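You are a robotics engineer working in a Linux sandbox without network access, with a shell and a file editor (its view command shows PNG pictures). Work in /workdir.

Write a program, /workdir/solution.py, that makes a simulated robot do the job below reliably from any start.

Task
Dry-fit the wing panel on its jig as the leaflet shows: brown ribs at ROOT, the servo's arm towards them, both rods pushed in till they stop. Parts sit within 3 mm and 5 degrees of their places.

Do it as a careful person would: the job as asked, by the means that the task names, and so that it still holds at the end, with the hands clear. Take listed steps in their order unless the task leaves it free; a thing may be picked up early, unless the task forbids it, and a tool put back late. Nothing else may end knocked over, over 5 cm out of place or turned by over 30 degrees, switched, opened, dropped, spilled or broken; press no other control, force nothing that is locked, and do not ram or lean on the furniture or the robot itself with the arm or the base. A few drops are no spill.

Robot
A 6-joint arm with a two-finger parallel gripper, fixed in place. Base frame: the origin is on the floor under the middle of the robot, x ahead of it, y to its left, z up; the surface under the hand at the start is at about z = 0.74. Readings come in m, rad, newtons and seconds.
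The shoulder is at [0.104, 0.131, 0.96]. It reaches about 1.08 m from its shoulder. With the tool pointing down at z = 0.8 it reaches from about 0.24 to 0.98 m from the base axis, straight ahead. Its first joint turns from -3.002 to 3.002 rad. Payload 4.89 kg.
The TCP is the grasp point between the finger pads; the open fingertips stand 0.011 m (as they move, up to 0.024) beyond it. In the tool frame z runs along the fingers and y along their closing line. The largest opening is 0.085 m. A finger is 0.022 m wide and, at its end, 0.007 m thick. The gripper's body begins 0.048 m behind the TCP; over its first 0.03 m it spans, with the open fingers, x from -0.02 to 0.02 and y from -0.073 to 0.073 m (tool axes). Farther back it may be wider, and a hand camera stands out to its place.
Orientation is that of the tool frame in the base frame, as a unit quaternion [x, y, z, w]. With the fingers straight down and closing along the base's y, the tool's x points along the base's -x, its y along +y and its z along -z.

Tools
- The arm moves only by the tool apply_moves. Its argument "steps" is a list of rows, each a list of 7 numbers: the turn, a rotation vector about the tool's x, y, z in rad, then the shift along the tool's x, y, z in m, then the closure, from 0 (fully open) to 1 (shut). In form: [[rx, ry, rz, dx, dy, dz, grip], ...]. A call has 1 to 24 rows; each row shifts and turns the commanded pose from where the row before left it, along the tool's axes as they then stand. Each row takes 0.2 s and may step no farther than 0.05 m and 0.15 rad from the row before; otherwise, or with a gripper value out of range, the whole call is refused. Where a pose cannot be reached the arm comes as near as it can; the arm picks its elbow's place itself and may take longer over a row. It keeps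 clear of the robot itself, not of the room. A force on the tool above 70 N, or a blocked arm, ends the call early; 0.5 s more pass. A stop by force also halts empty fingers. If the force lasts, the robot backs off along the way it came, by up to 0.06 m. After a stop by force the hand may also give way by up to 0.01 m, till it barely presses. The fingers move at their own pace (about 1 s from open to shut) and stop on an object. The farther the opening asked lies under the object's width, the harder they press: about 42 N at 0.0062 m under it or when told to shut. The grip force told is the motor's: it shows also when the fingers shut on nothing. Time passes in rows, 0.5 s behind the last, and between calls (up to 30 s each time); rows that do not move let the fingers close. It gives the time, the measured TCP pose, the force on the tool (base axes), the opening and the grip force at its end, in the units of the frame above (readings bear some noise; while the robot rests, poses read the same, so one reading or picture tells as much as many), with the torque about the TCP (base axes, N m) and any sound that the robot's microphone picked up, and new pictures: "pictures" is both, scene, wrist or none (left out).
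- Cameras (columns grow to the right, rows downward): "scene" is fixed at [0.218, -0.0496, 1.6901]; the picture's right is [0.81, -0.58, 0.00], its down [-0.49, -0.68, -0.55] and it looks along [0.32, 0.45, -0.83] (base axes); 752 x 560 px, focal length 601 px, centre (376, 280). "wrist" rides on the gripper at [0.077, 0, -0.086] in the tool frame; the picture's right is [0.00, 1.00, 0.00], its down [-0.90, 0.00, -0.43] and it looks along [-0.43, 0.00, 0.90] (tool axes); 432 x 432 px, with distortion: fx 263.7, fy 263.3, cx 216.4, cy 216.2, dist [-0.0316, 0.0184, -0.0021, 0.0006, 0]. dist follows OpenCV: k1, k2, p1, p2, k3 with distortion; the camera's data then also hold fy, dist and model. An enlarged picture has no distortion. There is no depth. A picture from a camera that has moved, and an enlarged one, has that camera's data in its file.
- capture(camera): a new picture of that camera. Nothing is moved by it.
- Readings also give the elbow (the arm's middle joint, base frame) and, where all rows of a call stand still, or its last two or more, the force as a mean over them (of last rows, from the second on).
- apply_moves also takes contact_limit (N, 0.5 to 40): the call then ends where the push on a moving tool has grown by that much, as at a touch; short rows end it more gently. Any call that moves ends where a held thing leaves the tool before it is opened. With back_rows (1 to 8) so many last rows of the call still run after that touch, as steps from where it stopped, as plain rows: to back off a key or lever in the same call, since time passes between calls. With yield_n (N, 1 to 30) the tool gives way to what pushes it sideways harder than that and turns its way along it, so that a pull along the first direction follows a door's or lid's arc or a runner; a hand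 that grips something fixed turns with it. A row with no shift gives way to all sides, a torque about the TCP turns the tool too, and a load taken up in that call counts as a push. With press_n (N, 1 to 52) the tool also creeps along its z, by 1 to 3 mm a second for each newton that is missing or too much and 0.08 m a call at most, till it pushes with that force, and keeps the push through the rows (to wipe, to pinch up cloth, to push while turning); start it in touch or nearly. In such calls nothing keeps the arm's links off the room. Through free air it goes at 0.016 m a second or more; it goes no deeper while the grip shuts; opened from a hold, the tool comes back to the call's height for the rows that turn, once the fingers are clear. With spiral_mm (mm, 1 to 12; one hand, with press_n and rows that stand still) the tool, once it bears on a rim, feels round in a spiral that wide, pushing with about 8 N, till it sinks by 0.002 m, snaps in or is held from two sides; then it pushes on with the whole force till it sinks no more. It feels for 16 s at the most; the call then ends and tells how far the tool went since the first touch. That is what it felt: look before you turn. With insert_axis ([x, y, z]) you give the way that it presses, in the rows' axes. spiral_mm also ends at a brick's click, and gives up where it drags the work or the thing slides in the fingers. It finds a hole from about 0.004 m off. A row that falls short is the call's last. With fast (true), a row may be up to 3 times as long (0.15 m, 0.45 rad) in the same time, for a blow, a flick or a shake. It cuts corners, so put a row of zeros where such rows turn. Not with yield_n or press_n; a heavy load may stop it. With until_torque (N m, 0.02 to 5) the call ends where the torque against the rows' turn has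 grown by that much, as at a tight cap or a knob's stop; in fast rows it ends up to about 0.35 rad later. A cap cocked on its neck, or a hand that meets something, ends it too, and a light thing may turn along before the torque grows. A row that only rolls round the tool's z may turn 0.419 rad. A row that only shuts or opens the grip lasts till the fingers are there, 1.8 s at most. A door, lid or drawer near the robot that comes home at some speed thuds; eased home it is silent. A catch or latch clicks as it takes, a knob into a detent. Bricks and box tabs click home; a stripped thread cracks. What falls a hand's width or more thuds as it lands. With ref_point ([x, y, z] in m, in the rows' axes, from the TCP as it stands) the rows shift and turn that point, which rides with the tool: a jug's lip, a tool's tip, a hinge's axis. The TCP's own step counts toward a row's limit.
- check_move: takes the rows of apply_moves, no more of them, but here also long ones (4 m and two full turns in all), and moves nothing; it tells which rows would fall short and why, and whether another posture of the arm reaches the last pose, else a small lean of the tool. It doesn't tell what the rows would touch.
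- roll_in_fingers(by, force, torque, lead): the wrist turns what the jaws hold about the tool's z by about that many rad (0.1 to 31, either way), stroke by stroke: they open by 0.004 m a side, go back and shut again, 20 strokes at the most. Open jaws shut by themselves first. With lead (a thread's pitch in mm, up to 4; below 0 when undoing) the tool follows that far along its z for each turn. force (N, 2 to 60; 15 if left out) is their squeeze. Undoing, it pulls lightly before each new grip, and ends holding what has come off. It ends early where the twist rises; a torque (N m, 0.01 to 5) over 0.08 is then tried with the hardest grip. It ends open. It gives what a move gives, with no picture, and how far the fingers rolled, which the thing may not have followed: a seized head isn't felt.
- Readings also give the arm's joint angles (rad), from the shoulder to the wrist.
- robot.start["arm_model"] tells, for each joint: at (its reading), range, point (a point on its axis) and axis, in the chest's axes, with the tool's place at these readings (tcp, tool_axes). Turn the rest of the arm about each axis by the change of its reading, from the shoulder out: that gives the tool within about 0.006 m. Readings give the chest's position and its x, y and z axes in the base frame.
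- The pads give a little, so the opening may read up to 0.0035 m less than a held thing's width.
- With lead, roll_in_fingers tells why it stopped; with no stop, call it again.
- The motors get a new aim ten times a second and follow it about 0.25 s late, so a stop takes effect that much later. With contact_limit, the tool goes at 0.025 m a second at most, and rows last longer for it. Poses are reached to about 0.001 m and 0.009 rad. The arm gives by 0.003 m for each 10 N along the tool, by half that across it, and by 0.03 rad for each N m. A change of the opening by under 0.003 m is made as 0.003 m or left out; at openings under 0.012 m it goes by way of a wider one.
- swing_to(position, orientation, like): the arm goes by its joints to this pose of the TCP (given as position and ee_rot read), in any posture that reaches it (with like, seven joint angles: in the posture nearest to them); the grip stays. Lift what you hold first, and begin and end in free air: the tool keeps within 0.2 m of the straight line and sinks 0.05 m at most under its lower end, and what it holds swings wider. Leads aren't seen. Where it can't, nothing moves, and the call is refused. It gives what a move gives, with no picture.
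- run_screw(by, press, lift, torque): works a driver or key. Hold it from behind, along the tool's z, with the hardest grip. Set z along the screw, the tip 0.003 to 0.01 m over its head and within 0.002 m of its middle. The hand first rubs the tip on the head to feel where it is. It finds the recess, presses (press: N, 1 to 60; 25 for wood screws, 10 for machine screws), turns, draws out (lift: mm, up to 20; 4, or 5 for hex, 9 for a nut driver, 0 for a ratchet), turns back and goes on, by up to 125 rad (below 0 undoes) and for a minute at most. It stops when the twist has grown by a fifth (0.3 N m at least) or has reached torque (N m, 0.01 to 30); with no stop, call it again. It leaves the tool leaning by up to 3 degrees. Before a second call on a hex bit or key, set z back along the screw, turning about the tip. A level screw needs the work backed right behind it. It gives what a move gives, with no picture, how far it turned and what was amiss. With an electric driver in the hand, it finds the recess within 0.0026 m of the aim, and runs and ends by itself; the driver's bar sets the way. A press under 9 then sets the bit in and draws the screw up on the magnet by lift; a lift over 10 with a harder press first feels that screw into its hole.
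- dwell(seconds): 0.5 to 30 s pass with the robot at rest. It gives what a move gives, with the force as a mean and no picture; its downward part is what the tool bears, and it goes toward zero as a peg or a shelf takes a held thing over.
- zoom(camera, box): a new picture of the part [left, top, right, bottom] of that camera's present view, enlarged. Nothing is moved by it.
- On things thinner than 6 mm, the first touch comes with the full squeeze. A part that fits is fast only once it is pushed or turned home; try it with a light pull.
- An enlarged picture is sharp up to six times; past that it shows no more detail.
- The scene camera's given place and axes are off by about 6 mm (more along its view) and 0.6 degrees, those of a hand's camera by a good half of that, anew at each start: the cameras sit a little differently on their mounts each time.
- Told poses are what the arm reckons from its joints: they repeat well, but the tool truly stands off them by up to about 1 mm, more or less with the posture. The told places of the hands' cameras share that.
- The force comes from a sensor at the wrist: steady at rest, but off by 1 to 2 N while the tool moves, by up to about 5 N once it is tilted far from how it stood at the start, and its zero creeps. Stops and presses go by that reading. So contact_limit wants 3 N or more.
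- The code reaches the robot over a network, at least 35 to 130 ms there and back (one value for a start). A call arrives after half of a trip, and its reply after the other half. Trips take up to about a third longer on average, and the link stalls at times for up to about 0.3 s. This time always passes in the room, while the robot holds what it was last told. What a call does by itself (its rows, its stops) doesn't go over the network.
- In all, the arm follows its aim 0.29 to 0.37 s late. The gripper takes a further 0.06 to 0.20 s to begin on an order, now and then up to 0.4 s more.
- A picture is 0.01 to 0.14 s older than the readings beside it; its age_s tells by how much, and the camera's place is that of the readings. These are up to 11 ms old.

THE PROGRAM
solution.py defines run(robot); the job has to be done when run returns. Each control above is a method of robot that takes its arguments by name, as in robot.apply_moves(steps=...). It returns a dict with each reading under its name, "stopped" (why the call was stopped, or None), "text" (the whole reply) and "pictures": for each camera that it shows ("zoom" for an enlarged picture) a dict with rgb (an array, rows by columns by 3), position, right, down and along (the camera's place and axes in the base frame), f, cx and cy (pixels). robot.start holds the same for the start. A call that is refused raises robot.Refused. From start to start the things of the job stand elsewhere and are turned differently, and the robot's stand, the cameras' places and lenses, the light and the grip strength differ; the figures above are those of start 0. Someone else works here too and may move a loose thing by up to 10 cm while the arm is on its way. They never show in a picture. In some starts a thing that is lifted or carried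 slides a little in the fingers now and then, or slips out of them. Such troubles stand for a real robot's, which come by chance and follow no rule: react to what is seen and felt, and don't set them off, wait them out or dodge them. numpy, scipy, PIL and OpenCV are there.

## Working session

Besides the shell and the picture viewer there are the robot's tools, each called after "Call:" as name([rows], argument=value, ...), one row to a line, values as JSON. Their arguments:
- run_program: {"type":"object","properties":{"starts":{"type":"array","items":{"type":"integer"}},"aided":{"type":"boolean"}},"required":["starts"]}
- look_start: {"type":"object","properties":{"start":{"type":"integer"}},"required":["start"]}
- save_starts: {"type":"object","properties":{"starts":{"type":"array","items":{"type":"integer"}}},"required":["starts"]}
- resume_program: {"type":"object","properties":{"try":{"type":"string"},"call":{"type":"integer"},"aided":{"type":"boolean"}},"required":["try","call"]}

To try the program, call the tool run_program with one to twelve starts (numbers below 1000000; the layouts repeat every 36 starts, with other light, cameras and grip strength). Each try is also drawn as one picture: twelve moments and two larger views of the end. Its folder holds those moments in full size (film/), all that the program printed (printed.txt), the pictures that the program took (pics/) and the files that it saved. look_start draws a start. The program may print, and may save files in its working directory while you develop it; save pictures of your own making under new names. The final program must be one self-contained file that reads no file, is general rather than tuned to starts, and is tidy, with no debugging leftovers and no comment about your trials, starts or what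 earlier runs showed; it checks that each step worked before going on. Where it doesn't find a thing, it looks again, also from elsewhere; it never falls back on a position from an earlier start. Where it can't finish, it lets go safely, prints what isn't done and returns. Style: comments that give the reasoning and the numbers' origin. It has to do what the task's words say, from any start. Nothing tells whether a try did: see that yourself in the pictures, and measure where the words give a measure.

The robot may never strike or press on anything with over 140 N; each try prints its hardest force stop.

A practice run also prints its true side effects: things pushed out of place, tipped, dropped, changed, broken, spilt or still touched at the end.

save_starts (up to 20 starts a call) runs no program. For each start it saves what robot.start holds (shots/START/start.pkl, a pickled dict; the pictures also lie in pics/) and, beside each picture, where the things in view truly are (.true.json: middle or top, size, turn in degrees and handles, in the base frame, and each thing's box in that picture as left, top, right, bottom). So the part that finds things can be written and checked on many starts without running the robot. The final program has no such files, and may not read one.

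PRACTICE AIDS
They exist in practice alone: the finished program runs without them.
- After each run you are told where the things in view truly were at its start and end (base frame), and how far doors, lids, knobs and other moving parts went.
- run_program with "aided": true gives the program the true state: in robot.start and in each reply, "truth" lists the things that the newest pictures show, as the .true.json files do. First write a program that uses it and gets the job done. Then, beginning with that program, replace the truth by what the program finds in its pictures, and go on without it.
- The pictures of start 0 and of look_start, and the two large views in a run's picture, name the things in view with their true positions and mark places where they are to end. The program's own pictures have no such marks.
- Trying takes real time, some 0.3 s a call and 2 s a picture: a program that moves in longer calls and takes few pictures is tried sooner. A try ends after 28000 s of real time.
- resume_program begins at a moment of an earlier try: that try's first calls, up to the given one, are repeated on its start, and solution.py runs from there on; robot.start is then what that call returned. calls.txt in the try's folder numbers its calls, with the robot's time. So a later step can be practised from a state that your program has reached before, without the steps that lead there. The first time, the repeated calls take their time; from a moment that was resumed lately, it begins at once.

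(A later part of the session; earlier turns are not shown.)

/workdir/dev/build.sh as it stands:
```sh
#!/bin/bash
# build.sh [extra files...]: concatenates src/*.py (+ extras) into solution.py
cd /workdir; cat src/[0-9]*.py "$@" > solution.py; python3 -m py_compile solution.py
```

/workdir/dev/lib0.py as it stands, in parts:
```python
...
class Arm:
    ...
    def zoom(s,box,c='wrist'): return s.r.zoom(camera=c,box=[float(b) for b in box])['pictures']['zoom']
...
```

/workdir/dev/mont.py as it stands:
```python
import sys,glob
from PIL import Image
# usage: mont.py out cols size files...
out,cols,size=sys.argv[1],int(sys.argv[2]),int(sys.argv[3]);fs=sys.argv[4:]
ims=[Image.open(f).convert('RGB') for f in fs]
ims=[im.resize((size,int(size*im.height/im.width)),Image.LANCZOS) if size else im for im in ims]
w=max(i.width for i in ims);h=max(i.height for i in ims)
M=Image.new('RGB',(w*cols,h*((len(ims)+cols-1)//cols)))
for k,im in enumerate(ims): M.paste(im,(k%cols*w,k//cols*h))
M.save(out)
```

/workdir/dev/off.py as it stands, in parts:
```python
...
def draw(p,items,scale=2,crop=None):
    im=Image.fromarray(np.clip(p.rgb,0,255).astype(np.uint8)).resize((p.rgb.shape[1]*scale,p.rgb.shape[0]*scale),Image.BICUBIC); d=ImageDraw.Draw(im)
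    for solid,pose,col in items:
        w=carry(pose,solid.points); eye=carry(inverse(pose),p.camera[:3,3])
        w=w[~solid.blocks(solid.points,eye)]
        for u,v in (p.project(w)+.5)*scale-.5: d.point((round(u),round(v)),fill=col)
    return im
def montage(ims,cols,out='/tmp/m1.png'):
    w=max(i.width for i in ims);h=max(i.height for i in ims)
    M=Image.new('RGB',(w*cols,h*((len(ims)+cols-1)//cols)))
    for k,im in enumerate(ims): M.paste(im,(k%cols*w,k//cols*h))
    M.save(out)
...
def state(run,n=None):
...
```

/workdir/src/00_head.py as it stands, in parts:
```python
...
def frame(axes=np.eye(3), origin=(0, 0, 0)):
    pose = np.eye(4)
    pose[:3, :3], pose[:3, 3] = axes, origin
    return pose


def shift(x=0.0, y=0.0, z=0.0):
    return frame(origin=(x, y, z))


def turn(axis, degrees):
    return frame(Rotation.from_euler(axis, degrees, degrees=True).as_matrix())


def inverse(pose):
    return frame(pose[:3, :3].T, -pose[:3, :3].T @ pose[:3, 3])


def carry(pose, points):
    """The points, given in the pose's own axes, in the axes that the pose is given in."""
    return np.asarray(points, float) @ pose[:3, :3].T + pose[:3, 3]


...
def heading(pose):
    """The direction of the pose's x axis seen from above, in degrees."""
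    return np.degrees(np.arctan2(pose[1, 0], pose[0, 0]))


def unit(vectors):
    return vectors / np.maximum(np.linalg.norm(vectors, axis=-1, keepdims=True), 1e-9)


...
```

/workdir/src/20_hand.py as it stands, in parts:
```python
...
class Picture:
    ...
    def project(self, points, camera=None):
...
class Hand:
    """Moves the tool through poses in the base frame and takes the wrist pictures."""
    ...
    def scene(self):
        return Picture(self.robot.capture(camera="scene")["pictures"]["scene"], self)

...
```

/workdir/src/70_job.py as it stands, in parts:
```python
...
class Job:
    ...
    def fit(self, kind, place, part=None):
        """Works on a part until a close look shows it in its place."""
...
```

```bash
cd /workdir; for r in runs/02[123]_*; do echo $r; grep -B1 '^truth' $r/log.txt | grep -v '^--' | paste - - | awk '{print}' | python3 -c "
import sys,re
for l in sys.stdin:
    a=re.findall(r'\[([^\]]*)\]',l)
    if len(a)<5: continue
    t=[float(x) for x in a[2].split()]
    if max(map(abs,t))>2 and max(map(abs,t))<30: print('  ',l.split('\t')[1].strip()[:150])
"; done
```

```text
runs/021_start37
   truth 232 servo mount [ -1.92  -0.59 -20.11] [ -2.36  -0.59 -20.13] [ -3.3   -0.59 -18.85] -90.00 0
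   truth 234 servo mount [ -2.42  -0.38 -20.41] [ -2.59  -0.38 -20.4 ] [ -3.61  -0.4  -18.52] -90.00 0
   truth 236 servo mount [ -2.28  -0.4  -19.8 ] [ -2.26  -0.38 -19.76] [ -3.23  -0.4  -18.03] -90.00 0
   truth 238 servo mount [ -1.93  -0.14 -12.35] [ -2.    -0.15 -12.32] [ -3.15  -0.19 -10.48] -90.00 0
   truth 825 top spar [-23.18   0.55   3.41] [-23.19   0.53   3.41] [-19.39   0.55   3.27] -90.00 2
   truth 827 slotted spar [ -5.43   0.03 -22.72] [ -5.43   0.01 -22.72] [ -0.88   0.01 -22.9 ] 90.00 0
   truth 829 slotted spar [ -4.91  -0.47 -21.53] [ -4.91  -0.48 -21.54] [ -0.38  -0.47 -21.72] 90.00 0
   truth 831 slotted spar [ -5.32  -0.05 -13.24] [ -5.32  -0.07 -13.24] [ -0.52  -0.07 -13.38] 90.00 0
runs/021_start38
runs/021_start39
   truth 204 slotted spar [ 29.42   0.05 -14.44] [ 29.58   0.05 -14.33] [ 29.3    0.04 -13.76] 90.00 0
   truth 206 slotted spar [ 29.31   0.29 -12.18] [ 29.26   0.27 -12.15] [ 29.03   0.27 -11.74] 90.00 0
   truth 208 slotted spar [ 29.31   0.27 -14.  ] [ 29.32   0.28 -13.93] [ 29.05   0.28 -13.43] 90.00 0
   truth 210 slotted spar [ 29.62  -0.37 -14.61] [ 29.58  -0.36 -14.55] [ 29.25  -0.36 -13.96] 90.00 0
   truth 212 slotted spar [29.7  -0.32 -7.61] [29.67 -0.32 -7.57] [29.34 -0.32 -7.12] 90.00 0
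   truth 233 slotted spar [ -2.3  -29.6  -28.13] [ -1.95 -29.58 -28.19] [ -1.98 -29.58 -28.53] -90.00 0
   truth 235 slotted spar [ -1.4   29.53 -27.06] [ -1.29  29.56 -27.07] [ -1.02  29.57 -26.63] 90.00 0
   truth 237 slotted spar [ -1.99  29.92 -27.38] [ -1.97  29.94 -27.38] [ -1.79  29.94 -27.03] 90.00 0
   truth 239 slotted spar [ -1.84  29.84 -20.3 ] [ -1.84  29.84 -20.29] [ -1.17  29.83 -18.99] 90.00 0
   truth 588 slotted spar [  5.54   2.29 -21.38] [  5.54   2.29 -21.37] [  5.54   2.29 -21.14] 90.00 0
   truth 590 slotted spar [  4.85   0.19 -22.88] [  4.85   0.21 -22.88] [  4.84   0.2  -22.51] 90.00 0
   truth 592 slotted spar [  4.93   0.35 -22.6 ] [  4.93   0.35 -22.59] [  4.9    0.35 -22.24] 90.00 0
   truth 594 slotted spar [  5.02   0.63 -12.59] [  5.02   0.6  -12.58] [  5.29   0.61 -12.45] 90.00 0
runs/021_start42
runs/022_start38
runs/023_start36
   truth 205 leading edge strip [ 0.15 -0.48 -2.89] [ 0.26 -0.32 -2.85] [-1.92 -0.18 -1.26] -90.00 3
   truth 215 leading edge strip [ 0.12  0.44 -2.85] [ 0.15  0.57 -2.81] [-2.15  0.69 -0.56] -90.00 3
   truth 217 leading edge strip [ 0.1   0.49 -2.8 ] [ 0.08  0.58 -2.76] [-2.17  0.68 -0.4 ] -90.00 3
   truth 219 leading edge strip [ 0.16  0.71 -2.8 ] [ 0.16  0.76 -2.74] [-2.07  0.83 -0.39] -90.00 3
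   truth 229 leading edge strip [ 0.44  0.82 -2.74] [ 0.48  0.85 -2.7 ] [-1.8   0.97 -0.47] -90.00 4
   truth 231 leading edge strip [ 1.16  0.69 -2.08] [ 1.1   0.73 -2.03] [-1.05  0.77 -0.19] -90.00 4
   truth 239 leading edge strip [ 0.82 -0.18 -2.46] [ 0.66 -0.23 -2.41] [-1.37 -0.18 -1.23] -90.00 5
   truth 243 leading edge strip [ 0.88  0.7  -2.31] [ 1.15  0.67 -2.27] [-0.89  0.71 -1.09] -90.00 5
   truth 245 leading edge strip [ 0.2   0.8  -2.17] [ 0.22  0.74 -2.14] [-1.83  0.8  -1.07] -90.00 5
   truth 247 leading edge strip [ 0.78  0.17 -2.12] [ 0.85  0.14 -2.09] [-1.33  0.21 -0.84] -90.00 5
   truth 257 leading edge strip [ 0.97  0.59 -2.37] [ 0.85  0.63 -2.35] [-1.1   0.66 -1.47] -90.00 5
   truth 259 leading edge strip [ 0.99  0.73 -2.21] [ 1.1   0.74 -2.19] [-1.01  0.78 -1.22] -90.00 5
   truth 261 leading edge strip [ 0.47  0.3  -2.05] [ 0.45  0.25 -2.02] [-1.61  0.31 -1.01] -90.00 5
   truth 265 leading edge strip [ 0.6  -0.27 -2.15] [ 0.62 -0.27 -2.13] [-1.54 -0.24 -1.14] -90.00 5
   truth 267 leading edge strip [ 0.68  0.55 -2.23] [ 0.46  0.57 -2.22] [-1.53  0.58 -1.73] -90.00 5
   truth 364 slotted spar [-29.21  -0.38 -13.52] [-29.29  -0.32 -13.48] [-29.54  -0.32 -13.09] 90.00 0
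   truth 372 slotted spar [-29.98   0.11  -7.2 ] [-30.     0.16  -7.18] [-30.06   0.16  -7.06] 90.00 0
   truth 415 slotted spar [ -1.64 -29.37 -27.44] [ -1.97 -29.26 -27.43] [ -2.93 -29.26 -26.06] 90.00 0
   truth 419 slotted spar [ -1.14  29.9  -18.45] [ -1.34  29.96 -18.43] [ -2.75  29.96 -16.43] 90.00 0
runs/023_start38
   truth 207 slotted spar [ 29.84  -1.01 -13.96] [ 29.78  -1.19 -13.92] [ 29.7   -1.2  -13.68] 90.00 0
   truth 211 slotted spar [-29.74  -0.66  -7.55] [-29.51  -0.7   -7.48] [-30.9   -0.69  -6.92] 90.00 0
   truth 234 slotted spar [ -0.98  29.84 -26.62] [ -1.28  29.73 -26.63] [ -2.33  29.72 -25.07] 90.00 0
   truth 236 slotted spar [ -1.71  29.62 -18.34] [ -1.87  29.56 -18.33] [ -3.22  29.55 -16.73] 90.00 0
runs/023_start42
   truth 213 slotted spar [ 29.62   1.42 -13.39] [ 29.57   1.46 -13.39] [ 29.45   1.45 -13.2 ] 90.00 0
   truth 219 slotted spar [ 29.92   1.33 -10.8 ] [ 29.92   1.35 -10.82] [ 29.9    1.35 -10.81] 90.00 1
   truth 221 slotted spar [ 29.83   0.94 -10.79] [ 29.82   0.97 -10.79] [ 29.7    0.97 -10.62] 90.00 0
   truth 223 slotted spar [-29.75   1.45 -13.57] [-29.71   1.43 -13.57] [-29.76   1.43 -13.5 ] 90.00 0
   truth 225 slotted spar [29.75  0.55 -7.27] [29.73  0.55 -7.29] [29.72  0.55 -7.29] 90.00 0
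   truth 248 slotted spar [ -3.05 -29.51 -26.77] [ -2.59 -29.47 -26.83] [ -2.32 -29.48 -26.57] 90.00 0
   truth 252 slotted spar [ -1.98 -29.89 -20.06] [ -1.79 -29.87 -20.08] [ -1.26 -29.87 -19.31] 90.00 0
   truth 275 root rib [-0.37  0.73 -8.13] [-0.47  0.75 -8.12] [ 0.31  0.78 -4.8 ] -90.00 1
   truth 289 root rib [-0.07  0.72 -7.65] [ 0.04  0.73 -7.64] [-0.46  0.73 -4.92] -90.00 0
   truth 291 root rib [ 0.01  0.76 -7.65] [ 0.07  0.81 -7.65] [-0.44  0.84 -4.92] -90.00 0
   truth 293 root rib [-0.08  0.99 -7.88] [ 0.32  1.06 -7.84] [-0.15  1.06 -5.08] -90.00 0
   truth 301 root rib [ 0.75  0.25 -7.66] [ 0.62  0.28 -7.64] [ 0.03  0.27 -5.03] -90.00 0
   truth 303 root rib [ 0.56  0.25 -7.57] [ 0.56  0.25 -7.56] [-0.07  0.26 -5.1 ] -90.00 0
   truth 305 root rib [ 0.84  0.32 -7.94] [ 1.25  0.35 -7.9 ] [ 0.77  0.34 -5.17] -90.00 0
   truth 313 root rib [ 1.3   0.35 -7.5 ] [ 0.85  0.36 -7.49] [ 0.06  0.34 -4.64] -90.00 0
   truth 315 root rib [ 0.82  0.35 -7.41] [ 0.67  0.35 -7.4 ] [ 0.04  0.35 -4.66] -90.00 0
   truth 317 root rib [ 0.76  0.26 -6.88] [ 1.07  0.26 -6.85] [ 0.67  0.27 -3.48] -90.00 0
   truth 323 root rib [ 0.27  0.72 -7.44] [-0.22  0.7  -7.43] [-1.04  0.72 -4.19] -90.00 0
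   truth 325 root rib [-0.24  0.7  -7.44] [-0.44  0.72 -7.45] [-1.07  0.72 -4.29] -90.00 0
   truth 327 root rib [-0.27  0.87 -7.36] [ 0.17  0.92 -7.33] [-0.31  0.9  -4.31] -90.00 0
   truth 333 root rib [ 0.13  0.39 -7.48] [ 0.57  0.49 -7.45] [ 0.21  0.46 -5.78] -90.00 1
   truth 335 root rib [ 0.57  0.47 -7.46] [ 0.68  0.49 -7.44] [ 0.39  0.47 -3.29] -90.00 1
   truth 337 root rib [ 0.92  0.36 -7.81] [ 1.21  0.38 -7.8 ] [ 0.88  0.38 -6.36] -90.00 1
   truth 347 root rib [ 1.54  0.19 -7.53] [ 0.94  0.2  -7.53] [ 0.05  0.17 -4.84] -90.00 1
   truth 349 root rib [ 0.91  0.21 -7.44] [ 0.7   0.18 -7.44] [ 0.04  0.17 -4.83] -90.00 1
   truth 565 pale rib [ 0.55  1.1  -7.62] [ 0.56  1.04 -7.62] [ 2.61  1.04 -7.46] -90.00 2
   truth 569 pale rib [ 0.44  0.1  -4.62] [ 0.08  0.17 -4.66] [-0.63  0.17 -4.23] -90.00 4
   truth 571 pale rib [ 0.34  0.81 -4.31] [ 0.38  0.81 -4.3 ] [-1.7   0.81 -3.54] -90.00 4
   truth 579 pale rib [ 0.3   0.03 -5.49] [ 0.32  0.08 -5.48] [-1.5   0.08 -5.43] -90.00 3
   truth 581 pale rib [ 0.2   0.1  -5.61] [ 0.19  0.12 -5.6 ] [ 1.93  0.14 -4.82] -90.00 3
   truth 585 pale rib [-0.21  0.72 -5.89] [-0.39  0.73 -5.91] [-0.82  0.72 -5.59] -90.00 3
   truth 587 pale rib [ 0.33  0.8  -4.99] [ 0.42  0.86 -4.98] [ 2.9   0.89 -4.86] -90.00 3
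   truth 593 pale rib [-0.03  0.77 -3.92] [-0.32  0.77 -3.95] [-0.56  0.78 -3.95] -90.00 4
   truth 595 pale rib [-0.41  0.77 -4.66] [-0.22  0.77 -4.63] [-2.19  0.77 -3.89] -90.00 4
   truth 601 pale rib [-0.16  0.64 -4.77] [-0.17  0.63 -4.76] [-1.75  0.63 -4.28] -90.00 4
   truth 603 pale rib [-0.04  0.64 -4.02] [ 0.09  0.63 -4.  ] [-1.89  0.63 -3.24] -90.00 4
   truth 609 pale rib [ 0.02  0.54 -6.18] [ 0.01  0.53 -6.17] [-2.    0.53 -5.97] -90.00 2
   truth 638 pale rib [-0.43  0.05 -3.97] [-0.21  0.09 -3.95] [ 0.84  0.09 -4.22] -90.00 3
   truth 648 pale rib [-0.03  0.39 -3.02] [ 0.21  0.46 -3.  ] [ 0.66  0.47 -3.02] -90.00 3
   truth 650 pale rib [ 0.36  0.41 -2.75] [ 0.4   0.43 -2.75] [ 0.62  0.43 -2.75] -90.00 3
runs/023_start53
```

```bash
cd /workdir; cat > /tmp/a.py <<'E'
import sys; sys.path.insert(0,'dev')
from off import *
j=state('023_start42',275)
print([c for c in j.files if 260<c<295])
ims=[Image.fromarray(np.clip(j.pic(c).rgb,0,255).astype(np.uint8)).resize((648,648),Image.BICUBIC) for c in [c for c in sorted(j.files) if 266<c<295][:3]+[289]]
montage(ims,2)
E
python3 /tmp/a.py; sed -n '/^26[0-9] /p;/^27[0-9] /p;/^28[0-9] /p' runs/023_start42/moves.txt | cut -c1-200
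```

```text
[261, 263, 264, 267, 270, 275, 277, 279, 281, 283, 285, 287, 289, 291, 293]
260 apply_moves 17 {} t=407.8 [568.7 620.5 860.5] gap 85.2 F [ 0.2 -0.4  0.1] T [ 0.06  0.   -0.01] 
262 apply_moves 8 {} t=410.4 [561.5 732.6 890.1] gap 85.2 F [ 0.5 -0.4  0.3] T [ 0.07  0.05 -0.01] 
265 apply_moves 2 {} t=413.7 [561.5 732.6 890.1] gap 16.0 F [ 0.6 -0.5  0.1] T [ 0.08  0.07 -0.01] 
266 apply_moves 17 {} t=418.0 [563.3 642.8 832.4] gap 16.0 F [ 0.3 -0.3  0.5] T [ 0.05  0.03 -0.02] 
268 apply_moves 6 {'contact_limit': 5} t=420.1 [562.9 642.3 809.3] gap 16.0 F [ 0.4 -0.1  0.6] T [ 0.02  0.05 -0.01] 
269 apply_moves 17 {'contact_limit': 4} t=424.3 [562.6 641.8 787.1] gap 16.0 F [ 0.4 -0.2  0.6] T [ 0.03  0.04 -0.01] 
271 apply_moves 2 {} t=426.1 [562.6 642.1 787.2] gap 4.1 F [0.3 1.4 0.6] T [0.07 0.01 0.01] 
272 apply_moves 8 {'contact_limit': 10} t=428.5 [562.8 642.  807.2] gap 4.1 F [ 0.2 -0.1 -0.7] T [ 0.02  0.01 -0.03] 
273 apply_moves 16 {} t=432.5 [570.9 226.2 847.7] gap 4.1 F [0.2 0.3 0. ] T [-0.04  0.03 -0.01] 
274 apply_moves 10 {'contact_limit': 6} t=435.3 [569.4 226.1 815.3] gap 4.1 F [ 0.3 -0.3  0.4] T [ 0.05  0.03 -0.01] 
276 apply_moves 3 {} t=436.9 [569.3 225.9 815.4] gap 4.1 F [ 0.3 -0.2  0. ] T [ 0.04  0.03 -0.02] 
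278 apply_moves 3 {} t=438.4 [569.7 226.8 816.1] gap 4.1 F [0.  0.  1.5] T [ 0.12 -0.07  0.02] 
280 apply_moves 3 {} t=440.0 [569.  225.5 814.7] gap 4.1 F [0.4 0.2 0. ] T [ 0.01  0.05 -0.03] 
282 apply_moves 4 {} t=441.7 [568.8 226.6 815.9] gap 4.1 F [0.7 0.2 1. ] T [0.04 0.01 0.  ] 
284 apply_moves 3 {} t=443.3 [569.6 226.5 815.7] gap 4.1 F [-0.1 -0.2  1.5] T [ 0.03 -0.06 -0.03] 
286 apply_moves 3 {} t=444.8 [569.2 225.8 815.4] gap 4.1 F [ 0.1 -0.2  0.2] T [ 0.05  0.01 -0.03] 
288 apply_moves 22 {'contact_limit': 4} t=448.4 [569.3 225.9 804.9] gap 4.1 F [0.2 0.1 0.8] T [ 0.06  0.05 -0.03] stopped in row 14: the force on the tool changed by as much as was asked; the commande
```

View /tmp/m1.png

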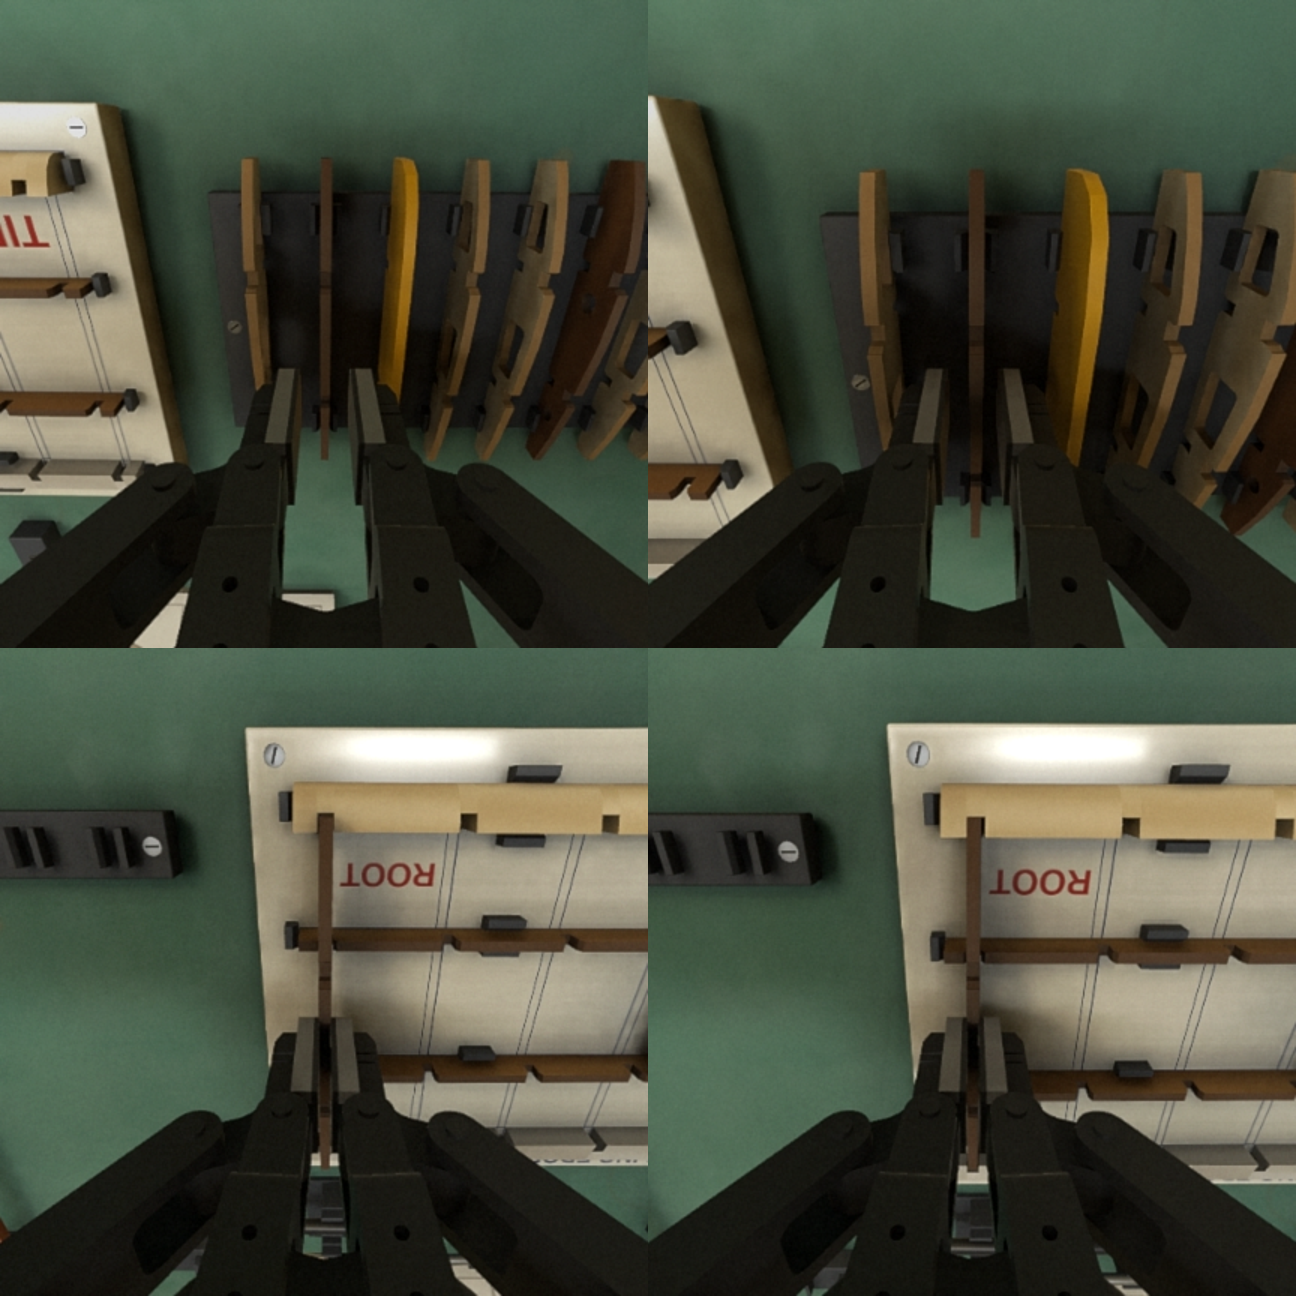

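```bash
cd /workdir; cat > dev/o_slide.py <<'E'
import sys; sys.path.insert(0,'dev')
from off import *
import re
def cases(run):
    """(kind, call, nominal pose, true offset) for each look at a held part"""
    out=[];kind=None
    j=state(run); K=j.K; jig=j.bench.jig
    L=open(j.dir+'/log.txt').read().split('\n')
    moves={int(l.split()[0]):l for l in open(j.dir+'/moves.txt')}
    for i,l in enumerate(L):
        if l.startswith('====='): kind=K[' '.join(l.split()[1:-2])]; st=state(run,int(l.split()[-2]))
        if l.startswith('seen'):
            n=int(l.split()[1]); mid=np.array(re.findall(r'\[([^\]]*)\]',l)[0].split(),float); h=int(re.findall(r' h(-?\d+)',l)[0]); tilt=int(re.findall(r'tilt (\d+)',l)[0]); first=True
        if l.startswith('plan'):
            pl=np.array(re.findall(r'\[([^\]]*)\]',l)[0].split(),float)
        if l.startswith('truth') and tilt<10:
            c=int(l.split()[1]); t=np.array(re.findall(r'\[([^\]]*)\]',l)[0].split(),float)
            g=[x for x in sorted(j.files) if x>n][1]
            ph=j.pic(g).hand
            pose=shift(*carry(jig,mid))@turn('z',h+heading(jig)*0)@shift(*-kind.solid.middle)
            held=inverse(ph)@pose
            # square up
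            R=held[:3,:3]; m=carry(held,kind.solid.middle)
            y=np.array([0,np.sign(R[1,1]),0.]); x=unit(R[:,0]*(1,0,1)); held=frame(np.transpose([x,y,np.cross(x,y)]),m*(1,0,1))@shift(*-kind.solid.middle)
            out.append((kind,c,j.pic(c),held,t,first,j.pic(g))); first=False
    return out
if __name__=='__main__':
  for run in sys.argv[1:]:
    for kind,c,p,held,t,first,g in cases(run):
        if not first: continue
        pose=p.hand@held; r=[]
        for z in range(2,-13,-1):
            q,e,s=fit(kind.solid,kind.colours,pose@shift(z=z),[p],(0.5,0.2,0.3,0.3,0.3,0.2),tries=0)
            r.append(e)
        print(run,kind.name[:10].ljust(10),c,t,2-int(np.argmax(r)),np.round(100*np.array(r)).astype(int))
E
python3 dev/o_slide.py 023_start42 023_start36 021_start39
```

```text
023_start42 slotted sp 73 [ 0.12 -0.08  0.65] -1 [43 44 46 47 46 46 46 46 44 44 44 44 42 41 40]
023_start42 slotted sp 109 [-0.85  0.04  0.17] 0 [46 47 48 47 46 46 45 46 44 43 43 43 42 40 39]
023_start42 leading ed 147 [-0.44  0.29 -0.13] 0 [35 35 35 34 32 29 28 26 24 23 23 22 21 19 14]
023_start42 trailing e 175 [-0.27 -0.62 -0.66] 0 [36 37 39 39 34 33 31 30 27 25 22 19 18 13 11]
023_start42 servo tray 213 [ 29.62   1.42 -13.39] 0 [22 33 36 34 28 15 12 10 10  7  6  5  4  5  4]
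023_start42 servo      248 [ -3.05 -29.51 -26.77] 1 [24 25 25 22 13 12 13 12 10  9  7  7  5  5  4]
023_start42 brown rib  275 [-0.37  0.73 -8.13] -8 [40 41 39 40 42 42 43 45 46 49 50 50 49 48 48]
023_start42 brown rib  407 [0.65 0.67 0.68] 0 [49 53 54 51 50 50 50 51 50 49 48 49 47 46 46]
023_start42 brown rib  494 [ 0.93  0.74 -0.31] 0 [38 40 41 41 38 40 38 35 36 35 35 31 31 30 29]
023_start42 pale rib   528 [0.17 0.38 1.21] 1 [60 61 58 57 54 52 52 52 50 48 47 46 44 42 38]
023_start42 pale rib   565 [ 0.55  1.1  -7.62] 2 [51 51 50 50 50 50 49 50 49 49 48 46 46 43 42]
023_start42 pale rib   638 [-0.43  0.05 -3.97] -3 [52 54 55 54 52 55 53 51 50 49 47 45 44 41 38]
023_start42 pale rib   683 [0.06 0.43 0.54] 0 [43 43 45 44 42 41 40 39 39 38 37 36 35 33 32]
023_start42 pale rib   740 [0.46 0.07 0.88] 0 [59 57 59 57 52 51 50 48 46 45 44 42 40 39 36]
023_start36 slotted sp 72 [0.09 0.19 0.58] -1 [49 49 50 51 50 50 50 48 48 47 45 45 43 42 41]
023_start36 slotted sp 175 [ 0.57  0.23 -0.2 ] -1 [51 52 52 53 52 51 50 49 48 47 44 43 41 41 39]
023_start36 leading ed 205 [ 0.15 -0.48 -2.89] -6 [22 24 25 27 29 31 32 32 33 33 32 30 28 26 26]
023_start36 leading ed 294 [-0.   -0.09 -0.31] 2 [36 36 34 33 32 31 29 28 27 27 26 27 27 21 20]
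023_start36 trailing e 326 [-0.61  0.18 -1.18] -1 [39 41 43 43 40 36 33 32 29 26 24 25 25 25 22]
023_start36 servo tray 364 [-29.21  -0.38 -13.52] 0 [19 25 29 28 26 16 12 12 11  9  6  6  6  6  5]
023_start36 servo      415 [ -1.64 -29.37 -27.44] -1 [23 26 28 29 18 18 17 16 15 13 11 10  8  8  7]Traceback (most recent call last):
  File "/workdir/dev/o_slide.py", line 29, in <module>
    for kind,c,p,held,t,first,g in cases(run):
                                   ~~~~~^^^^^
  File "/workdir/dev/o_slide.py", line 13, in cases
    n=int(l.split()[1]); mid=np.array(re.findall(r'\[([^\]]*)\]',l)[0].split(),float); h=int(re.findall(r' h(-?\d+)',l)[0]); tilt=int(re.findall(r'tilt (\d+)',l)[0]); first=True
ValueError: invalid literal for int() with base 10: '[603.61'
```

```bash
cd /workdir; cat > dev/t_scene.py <<'E'
def run(robot):
    h=Hand(robot)
    p=h.scene()
    u=p.project(h.pose[:3,3]); print(u)
    robot.zoom(camera='scene',box=[float(u[0]-94),float(u[1]-70),float(u[0]+94),float(u[1]+70)])
    robot.zoom(camera='wrist',box=[116,90,316,290])
E
dev/build.sh dev/dbg.py dev/t_scene.py; sed -n '272,278p' runs/023_start42/calls.txt; cat shots/*/pics/*scene.json | python3 -c "
import sys,re
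t=sys.stdin.read()
for m in re.findall(r'\"position\": \[([^\]]*)\]',t): print(' '.join(m.split()))"; ls shots
```

```text
272 428.5 s apply_moves
273 432.5 s apply_moves
274 435.3 s apply_moves
275 435.4 s capture
276 436.9 s apply_moves
277 437.0 s capture
278 438.4 s apply_moves
0.218, -0.0496, 1.6901
0.2794, -0.6613, 1.4083
0.0338, -0.2409, 1.3692
0.1937, -0.3586, 1.5051
0.2161, -0.5023, 1.4563
0.3133, 0.6696, 1.8156
0.1154, -0.263, 1.5392
0.1751, 0.7998, 1.7255
0.1345, -0.6569, 1.8094
0.3502, -0.1653, 1.6951
0.2855, -0.2368, 1.6657
-0.0426, -0.2837, 1.1837
0.0885, -0.3046, 1.541
0.1069, 0.787, 1.6517
0.1765, -0.1298, 1.7101
-0.1064, -0.5989, 1.6045
0.0242, -0.7454, 1.3493
0.066, -0.2669, 1.551
0
1
10
11
12
13
14
15
16
17
2
3
4
5
6
7
8
9
```

Call:
resume_program(try="023_start42", call=274)

```text
start 42: the program ran to its end; ended at 436 s after 3 calls; force stops 0; side effects: wing rib is still touched; picture: runs/024_start42/film.png
truly, at the start (base frame, m): tip plate middle [0.569, 0.672, 0.766], turned -90.0 degrees; pale rib middle [0.569, 0.817, 0.762], turned -90.0 degrees; pale rib middle [0.569, 0.788, 0.762], turned -90.0 degrees; pale rib middle [0.569, 0.73, 0.762], turned -90.0 degrees; pale rib middle [0.569, 0.701, 0.762], turned -90.0 degrees; pale rib middle [0.569, 0.614, 0.762], turned -90.0 degrees; root rib middle [0.569, 0.759, 0.762], turned -90.0 degrees; root rib middle [0.569, 0.643, 0.762], turned -90.0 degrees; slotted spar middle [0.644, 0.172, 0.747], turned 1.0 degrees; slotted spar middle [0.64, 0.129, 0.759], turned -1.0 degrees; leading edge strip middle [0.644, 0.086, 0.76], turned 0.0 degrees; trailing edge strip middle [0.644, 0.055, 0.758], turned 0.0 degrees; top spar middle [0.644, 0.024, 0.755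], turned 0.0 degrees; top spar middle [0.799, -0.033, 0.743], turned 2.0 degrees; wing joiner rod middle [0.717, 0.275, 0.764], turned -90.0 degrees; locating rod middle [0.751, 0.275, 0.763], turned -90.0 degrees
truly, at the end (base frame, m): root rib middle [0.576, 0.226, 0.782], turned -90.0 degrees; slotted spar middle [0.543, 0.38, 0.765], turned 90.0 degrees; slotted spar middle [0.603, 0.38, 0.765], turned 90.0 degrees; leading edge strip middle [0.498, 0.38, 0.766], turned -90.0 degrees; trailing edge strip middle [0.652, 0.38, 0.764], turned -90.0 degrees; top spar middle [0.644, 0.024, 0.755], turned 0.0 degrees; top spar middle [0.799, -0.033, 0.743], turned 2.0 degrees; wing joiner rod middle [0.717, 0.275, 0.764], turned -90.0 degrees; locating rod middle [0.751, 0.275, 0.763], turned -90.0 degrees; servo mount middle [0.573, 0.38, 0.772], turned -90.0 degrees; wing leaflet middle [0.888, 0.44, 0.873], turned -90.0 degrees; standard servo middle [0.674, -0.135, 0.763], turned -86.0 degrees; standard servo middle [0.68, -0.197, 0.763], turned -97.0 degrees
[351.92 290.14]
```

```bash
cd /workdir; ls runs/024_start42/pics | tail -4; python3 dev/mont.py /tmp/m1.png 2 700 $(ls runs/024_start42/pics/*.png | tail -3)
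```

```text
314_zoom.json
314_zoom.png
315_zoom.json
315_zoom.png
```

View /tmp/m1.png

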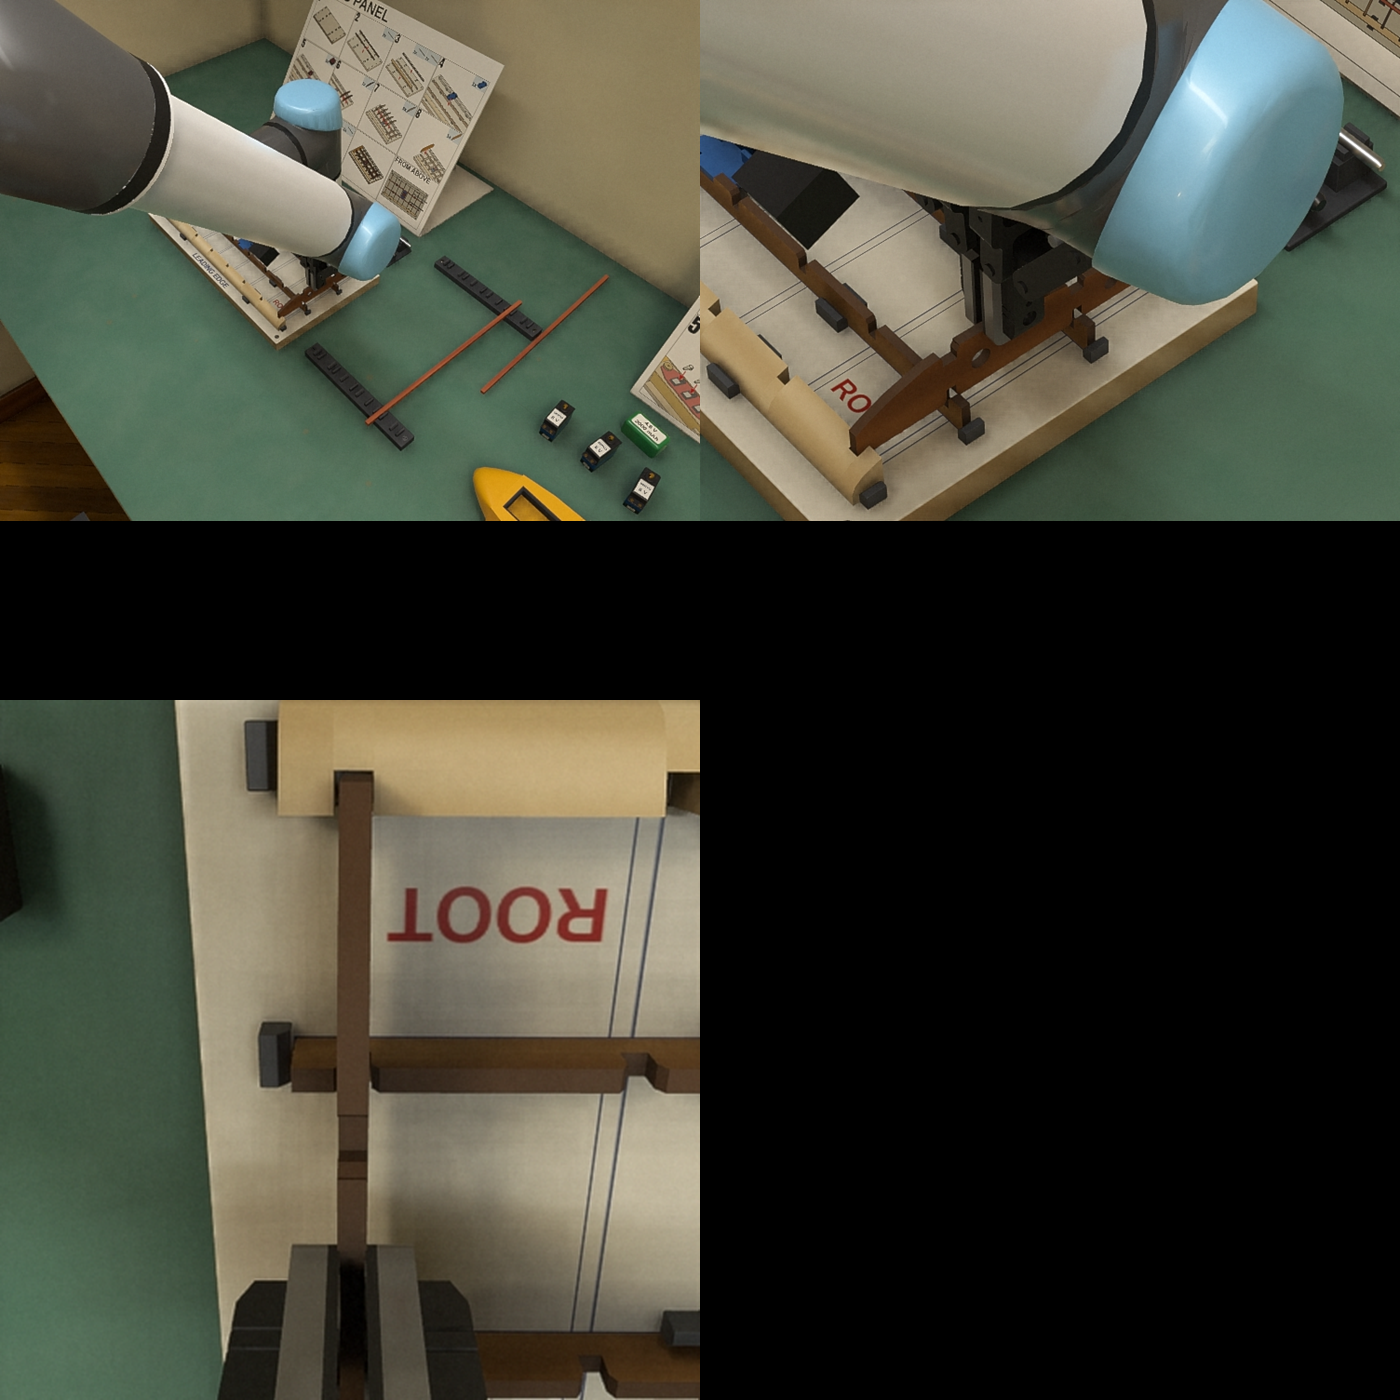

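```bash
cd /workdir; awk '/===== trailing/,/^bar/' runs/023_start53/log.txt | cut -c1-170 | tail -22; echo; awk '/===== servo [0-9]/,/^bar/' runs/023_start38/log.txt | cut -c1-170 | tail -22; tail -5 runs/023_start38/moves.txt >/dev/null
```

```text
plan [644.5    6.08 778.18   0.     0.    -0.07] 2.13 25.03 13.03
match trailing edge strip 0.62/0.70/93
hover [ 0.14  0.19  0.    0.25 -0.   -0.04]
grip None 13.30 13.03 23.60 [ 0.5 -0.4 -0.1] [ 0.95 -0.54  0.54]
match trailing edge strip 0.31/0.25/5
match trailing edge strip 0.30/0.25/4
held [-0.   -0.1   0.01  0.01 -0.   -0.01] 0.31 [-1.28 -0.07  0.21  0.01 -1.16  0.01] 0.30
truth 273 trailing edge strip [-0.89 -0.17  0.01] [-0.88 -0.07 -0.  ] [ 0.51 -0.09 -0.21] -90.00 0
   jig [ 0.    0.13 -0.1 ] 0.75 miss [ 0.21  0.08 -0.17] [0.21 0.02 0.48]
   jig [-0.    0.16 -0.06] 0.74 miss [ 0.41 -0.16 -0.01] [0.2  0.02 0.48]
   jig [-0.    0.28 -0.1 ] 0.66 miss [-0.42  0.71  0.04] [0.14 0.02 0.46]
   jig [ 0.    0.12 -0.06] 0.73 miss [-0.42 -0.01 -0.11] [0.19 0.02 0.48]
   jig [-0.   -0.02  0.01] 0.73 miss [0.31 0.31 0.04] [0.19 0.02 0.44]
match trailing edge strip 0.29/0.25/4
match trailing edge strip 0.29/0.25/4
held [ 0.05 -0.04  0.01  0.01  0.01 -0.03] 0.29 [ 0.09 -0.04  0.26  0.01  0.12 -0.03] 0.29
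truth 283 trailing edge strip [-1.18 -0.17  0.22] [-1.23 -0.13  0.22] [-1.28 -0.13 -0.03] -90.00 0
   jig [-0.    0.29 -0.12] 0.78 miss [0.16 0.25 0.13] [0.14 0.01 0.29]
down stopped in row 14: the force on the tool 0.43
match trailing edge strip 0.27/0.64/48
match trailing edge strip 0.14/0.63/0
bar trailing edge strip 1 [478. 333. 741.  90.]

match servo 0.31/0.91/46 0.31/0.91/46 0.20/0.10/0 0.19/0.22/2 0.20/0.07/0 0.16/0.02/0 0.18/0.09/0 0.17/0.16/0 0.14/0.09/0 0.14/0.34/0 0.17/0.32/1 0.19/0.28/1 0.17/0.09/0 
match servo 0.31/0.91/45
seen 222 [115.8 235.2  -5.3] h84 tilt 0 0.31 0.9091743 mis 264.5 TRUE pale rib [-121.87   -2.53    9.39] yaw -90.0 tilt 0
plan [690.7  613.74 769.11   0.     0.    84.1 ] 4.28 42.03 30.03
match servo 0.32/0.80/26
hover [-0.17  0.3  -0.08 -0.19 -0.    0.01]
grip None 30.00 30.03 30.30 [-0.5 -0.3  0.4] [0.06 0.56 1.04]
match servo 0.21/0.16/1
match servo 0.24/0.14/1
held [ 0.31  0.1   0.    0.01 -0.01 -0.01] 0.21 [ 1.4   0.11 -1.56 -0.   -0.22  0.  ] 0.24
truth 234 slotted spar [ -0.98  29.84 -26.62] [ -1.28  29.73 -26.63] [ -2.33  29.72 -25.07] 90.00 0
   jig [ 0.29  0.14 -0.07] 0.60 miss [ 0.13 -0.23 -0.41] [0.06 0.08 0.04]
match servo 0.13/0.16/0
match servo 0.15/0.15/0
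held [ 0.16  0.06 -0.01  0.   -0.    0.  ] 0.13 [ 1.49  0.07 -1.61 -0.    0.07  0.  ] 0.15
truth 236 slotted spar [ -1.71  29.62 -18.34] [ -1.87  29.56 -18.33] [ -3.22  29.55 -16.73] 90.00 0
   jig [ 0.09 -0.18 -0.08] 0.63 miss [ 0.5  -0.47 -0.7 ] [0.06 0.08 0.05]
down stopped in row 12: the force on the tool -0.66
match servo 0.34/0.37/16
match servo 0.34/0.38/17 0.34/0.40/18 0.20/0.05/0 0.18/0.20/0 0.24/0.14/1 0.16/0.29/0 0.34/0.14/5 0.21/0.20/2 0.13/0.29/0 0.23/0.19/2 0.18/0.04/0 0.17/0.13/0 0.20/0.28/2 
match servo 0.34/0.40/18
bar servo 1 [574. 376. 741.  90.]
```

```bash
cd /workdir; cat > /tmp/a.py <<'E'
import sys; sys.path.insert(0,'dev')
from off import *
ims=[]
j=state('023_start53',283); k=j.K['trailing edge strip']
print([c for c in j.files if 280<c<300])
for p in j.pics(284,293)[:4]: ims.append(draw(p,[(k.solid,j.bench.jig@k.places[0],'red')],1).resize((500,500)))
j=state('023_start38',236); k=j.K['servo']
print([c for c in j.files if 230<c<250])
for p in j.pics(234,244)[:4]: ims.append(draw(p,[(k.solid,j.bench.jig@k.places[0],'cyan')],1).resize((500,500)))
montage(ims,4)
E
python3 /tmp/a.py
```

```text
Traceback (most recent call last):
  File "/tmp/a.py", line 4, in <module>
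    j=state('023_start53',283); k=j.K['trailing edge strip']
  File "/workdir/dev/off.py", line 40, in state
    job=Job(FakeRobot()); solution.restore(job,f); job.dir=os.path.dirname(f)
                          ^^^^^^^^^^^^^^^^
AttributeError: module 'solution' has no attribute 'restore'
```

View /tmp/m1.png

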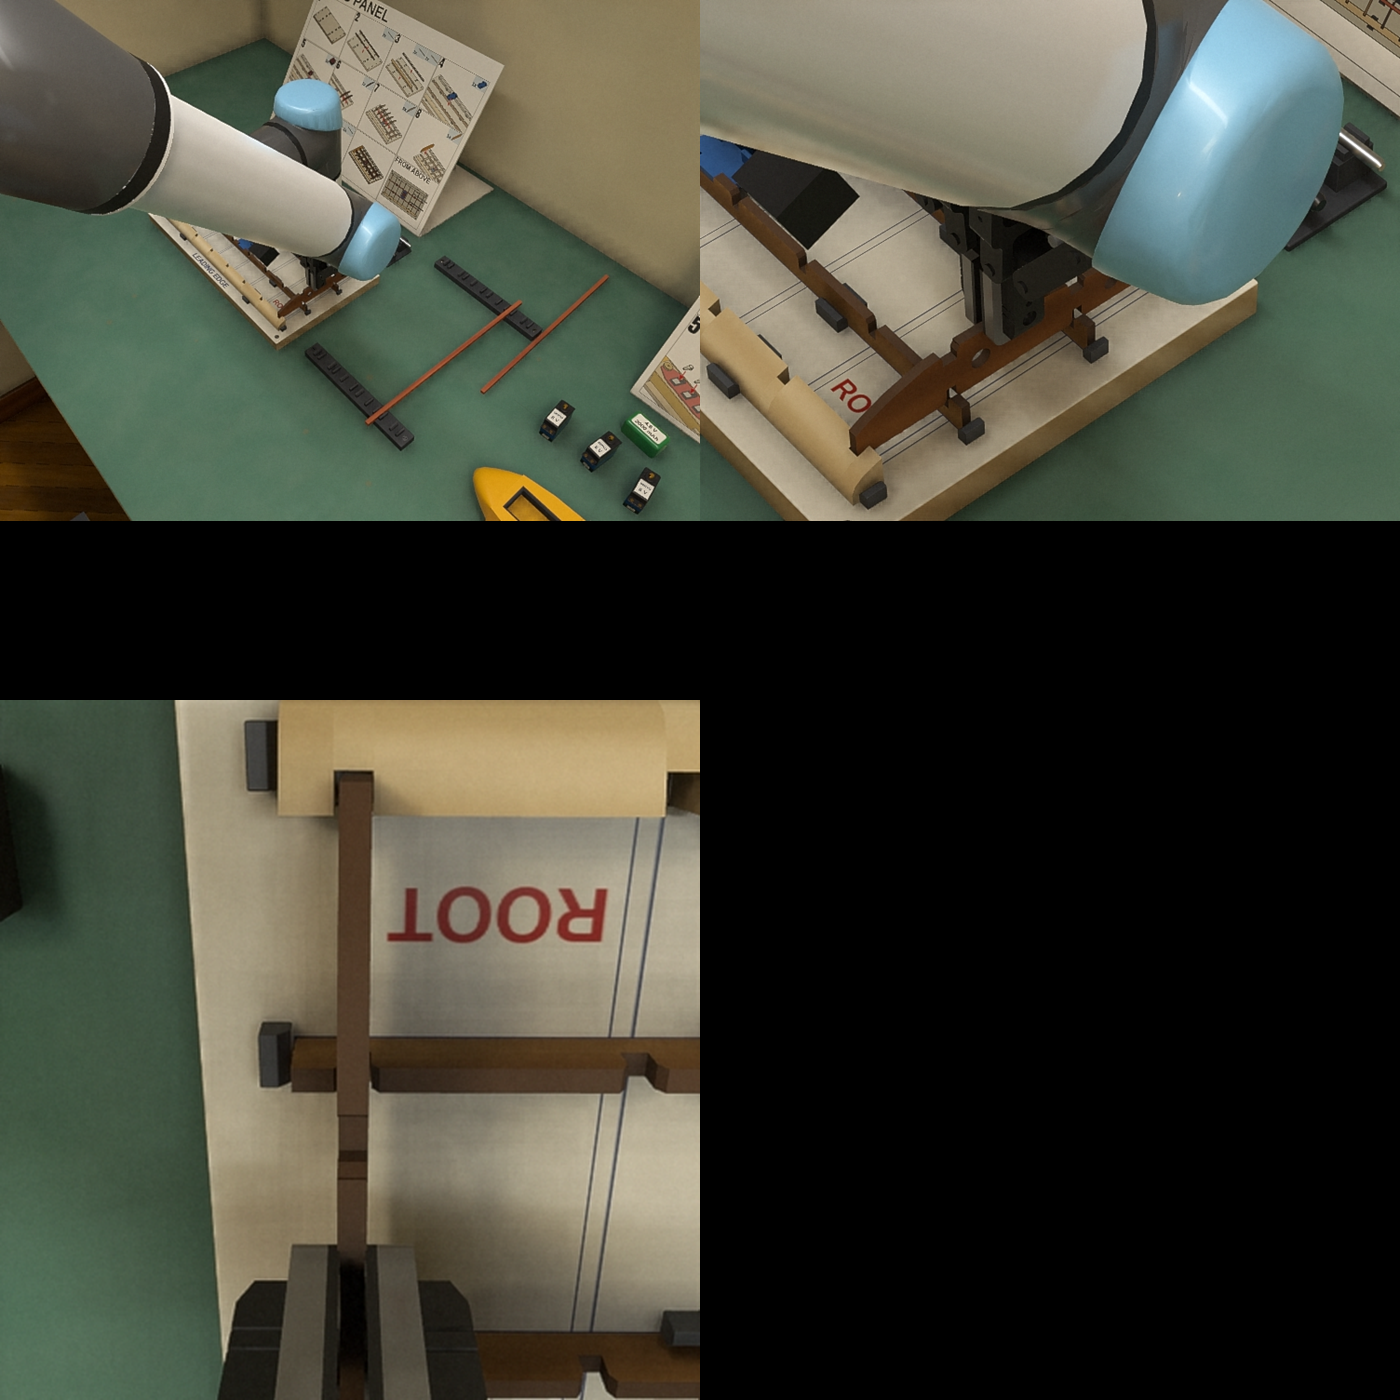

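```bash
cd /workdir; dev/build.sh dev/dbg.py dev/t_run.py; python3 /tmp/a.py
```

```text
[281, 283, 288, 289, 291, 292, 295, 296, 298, 299]
[234, 236, 241, 243, 246, 247, 249]
```

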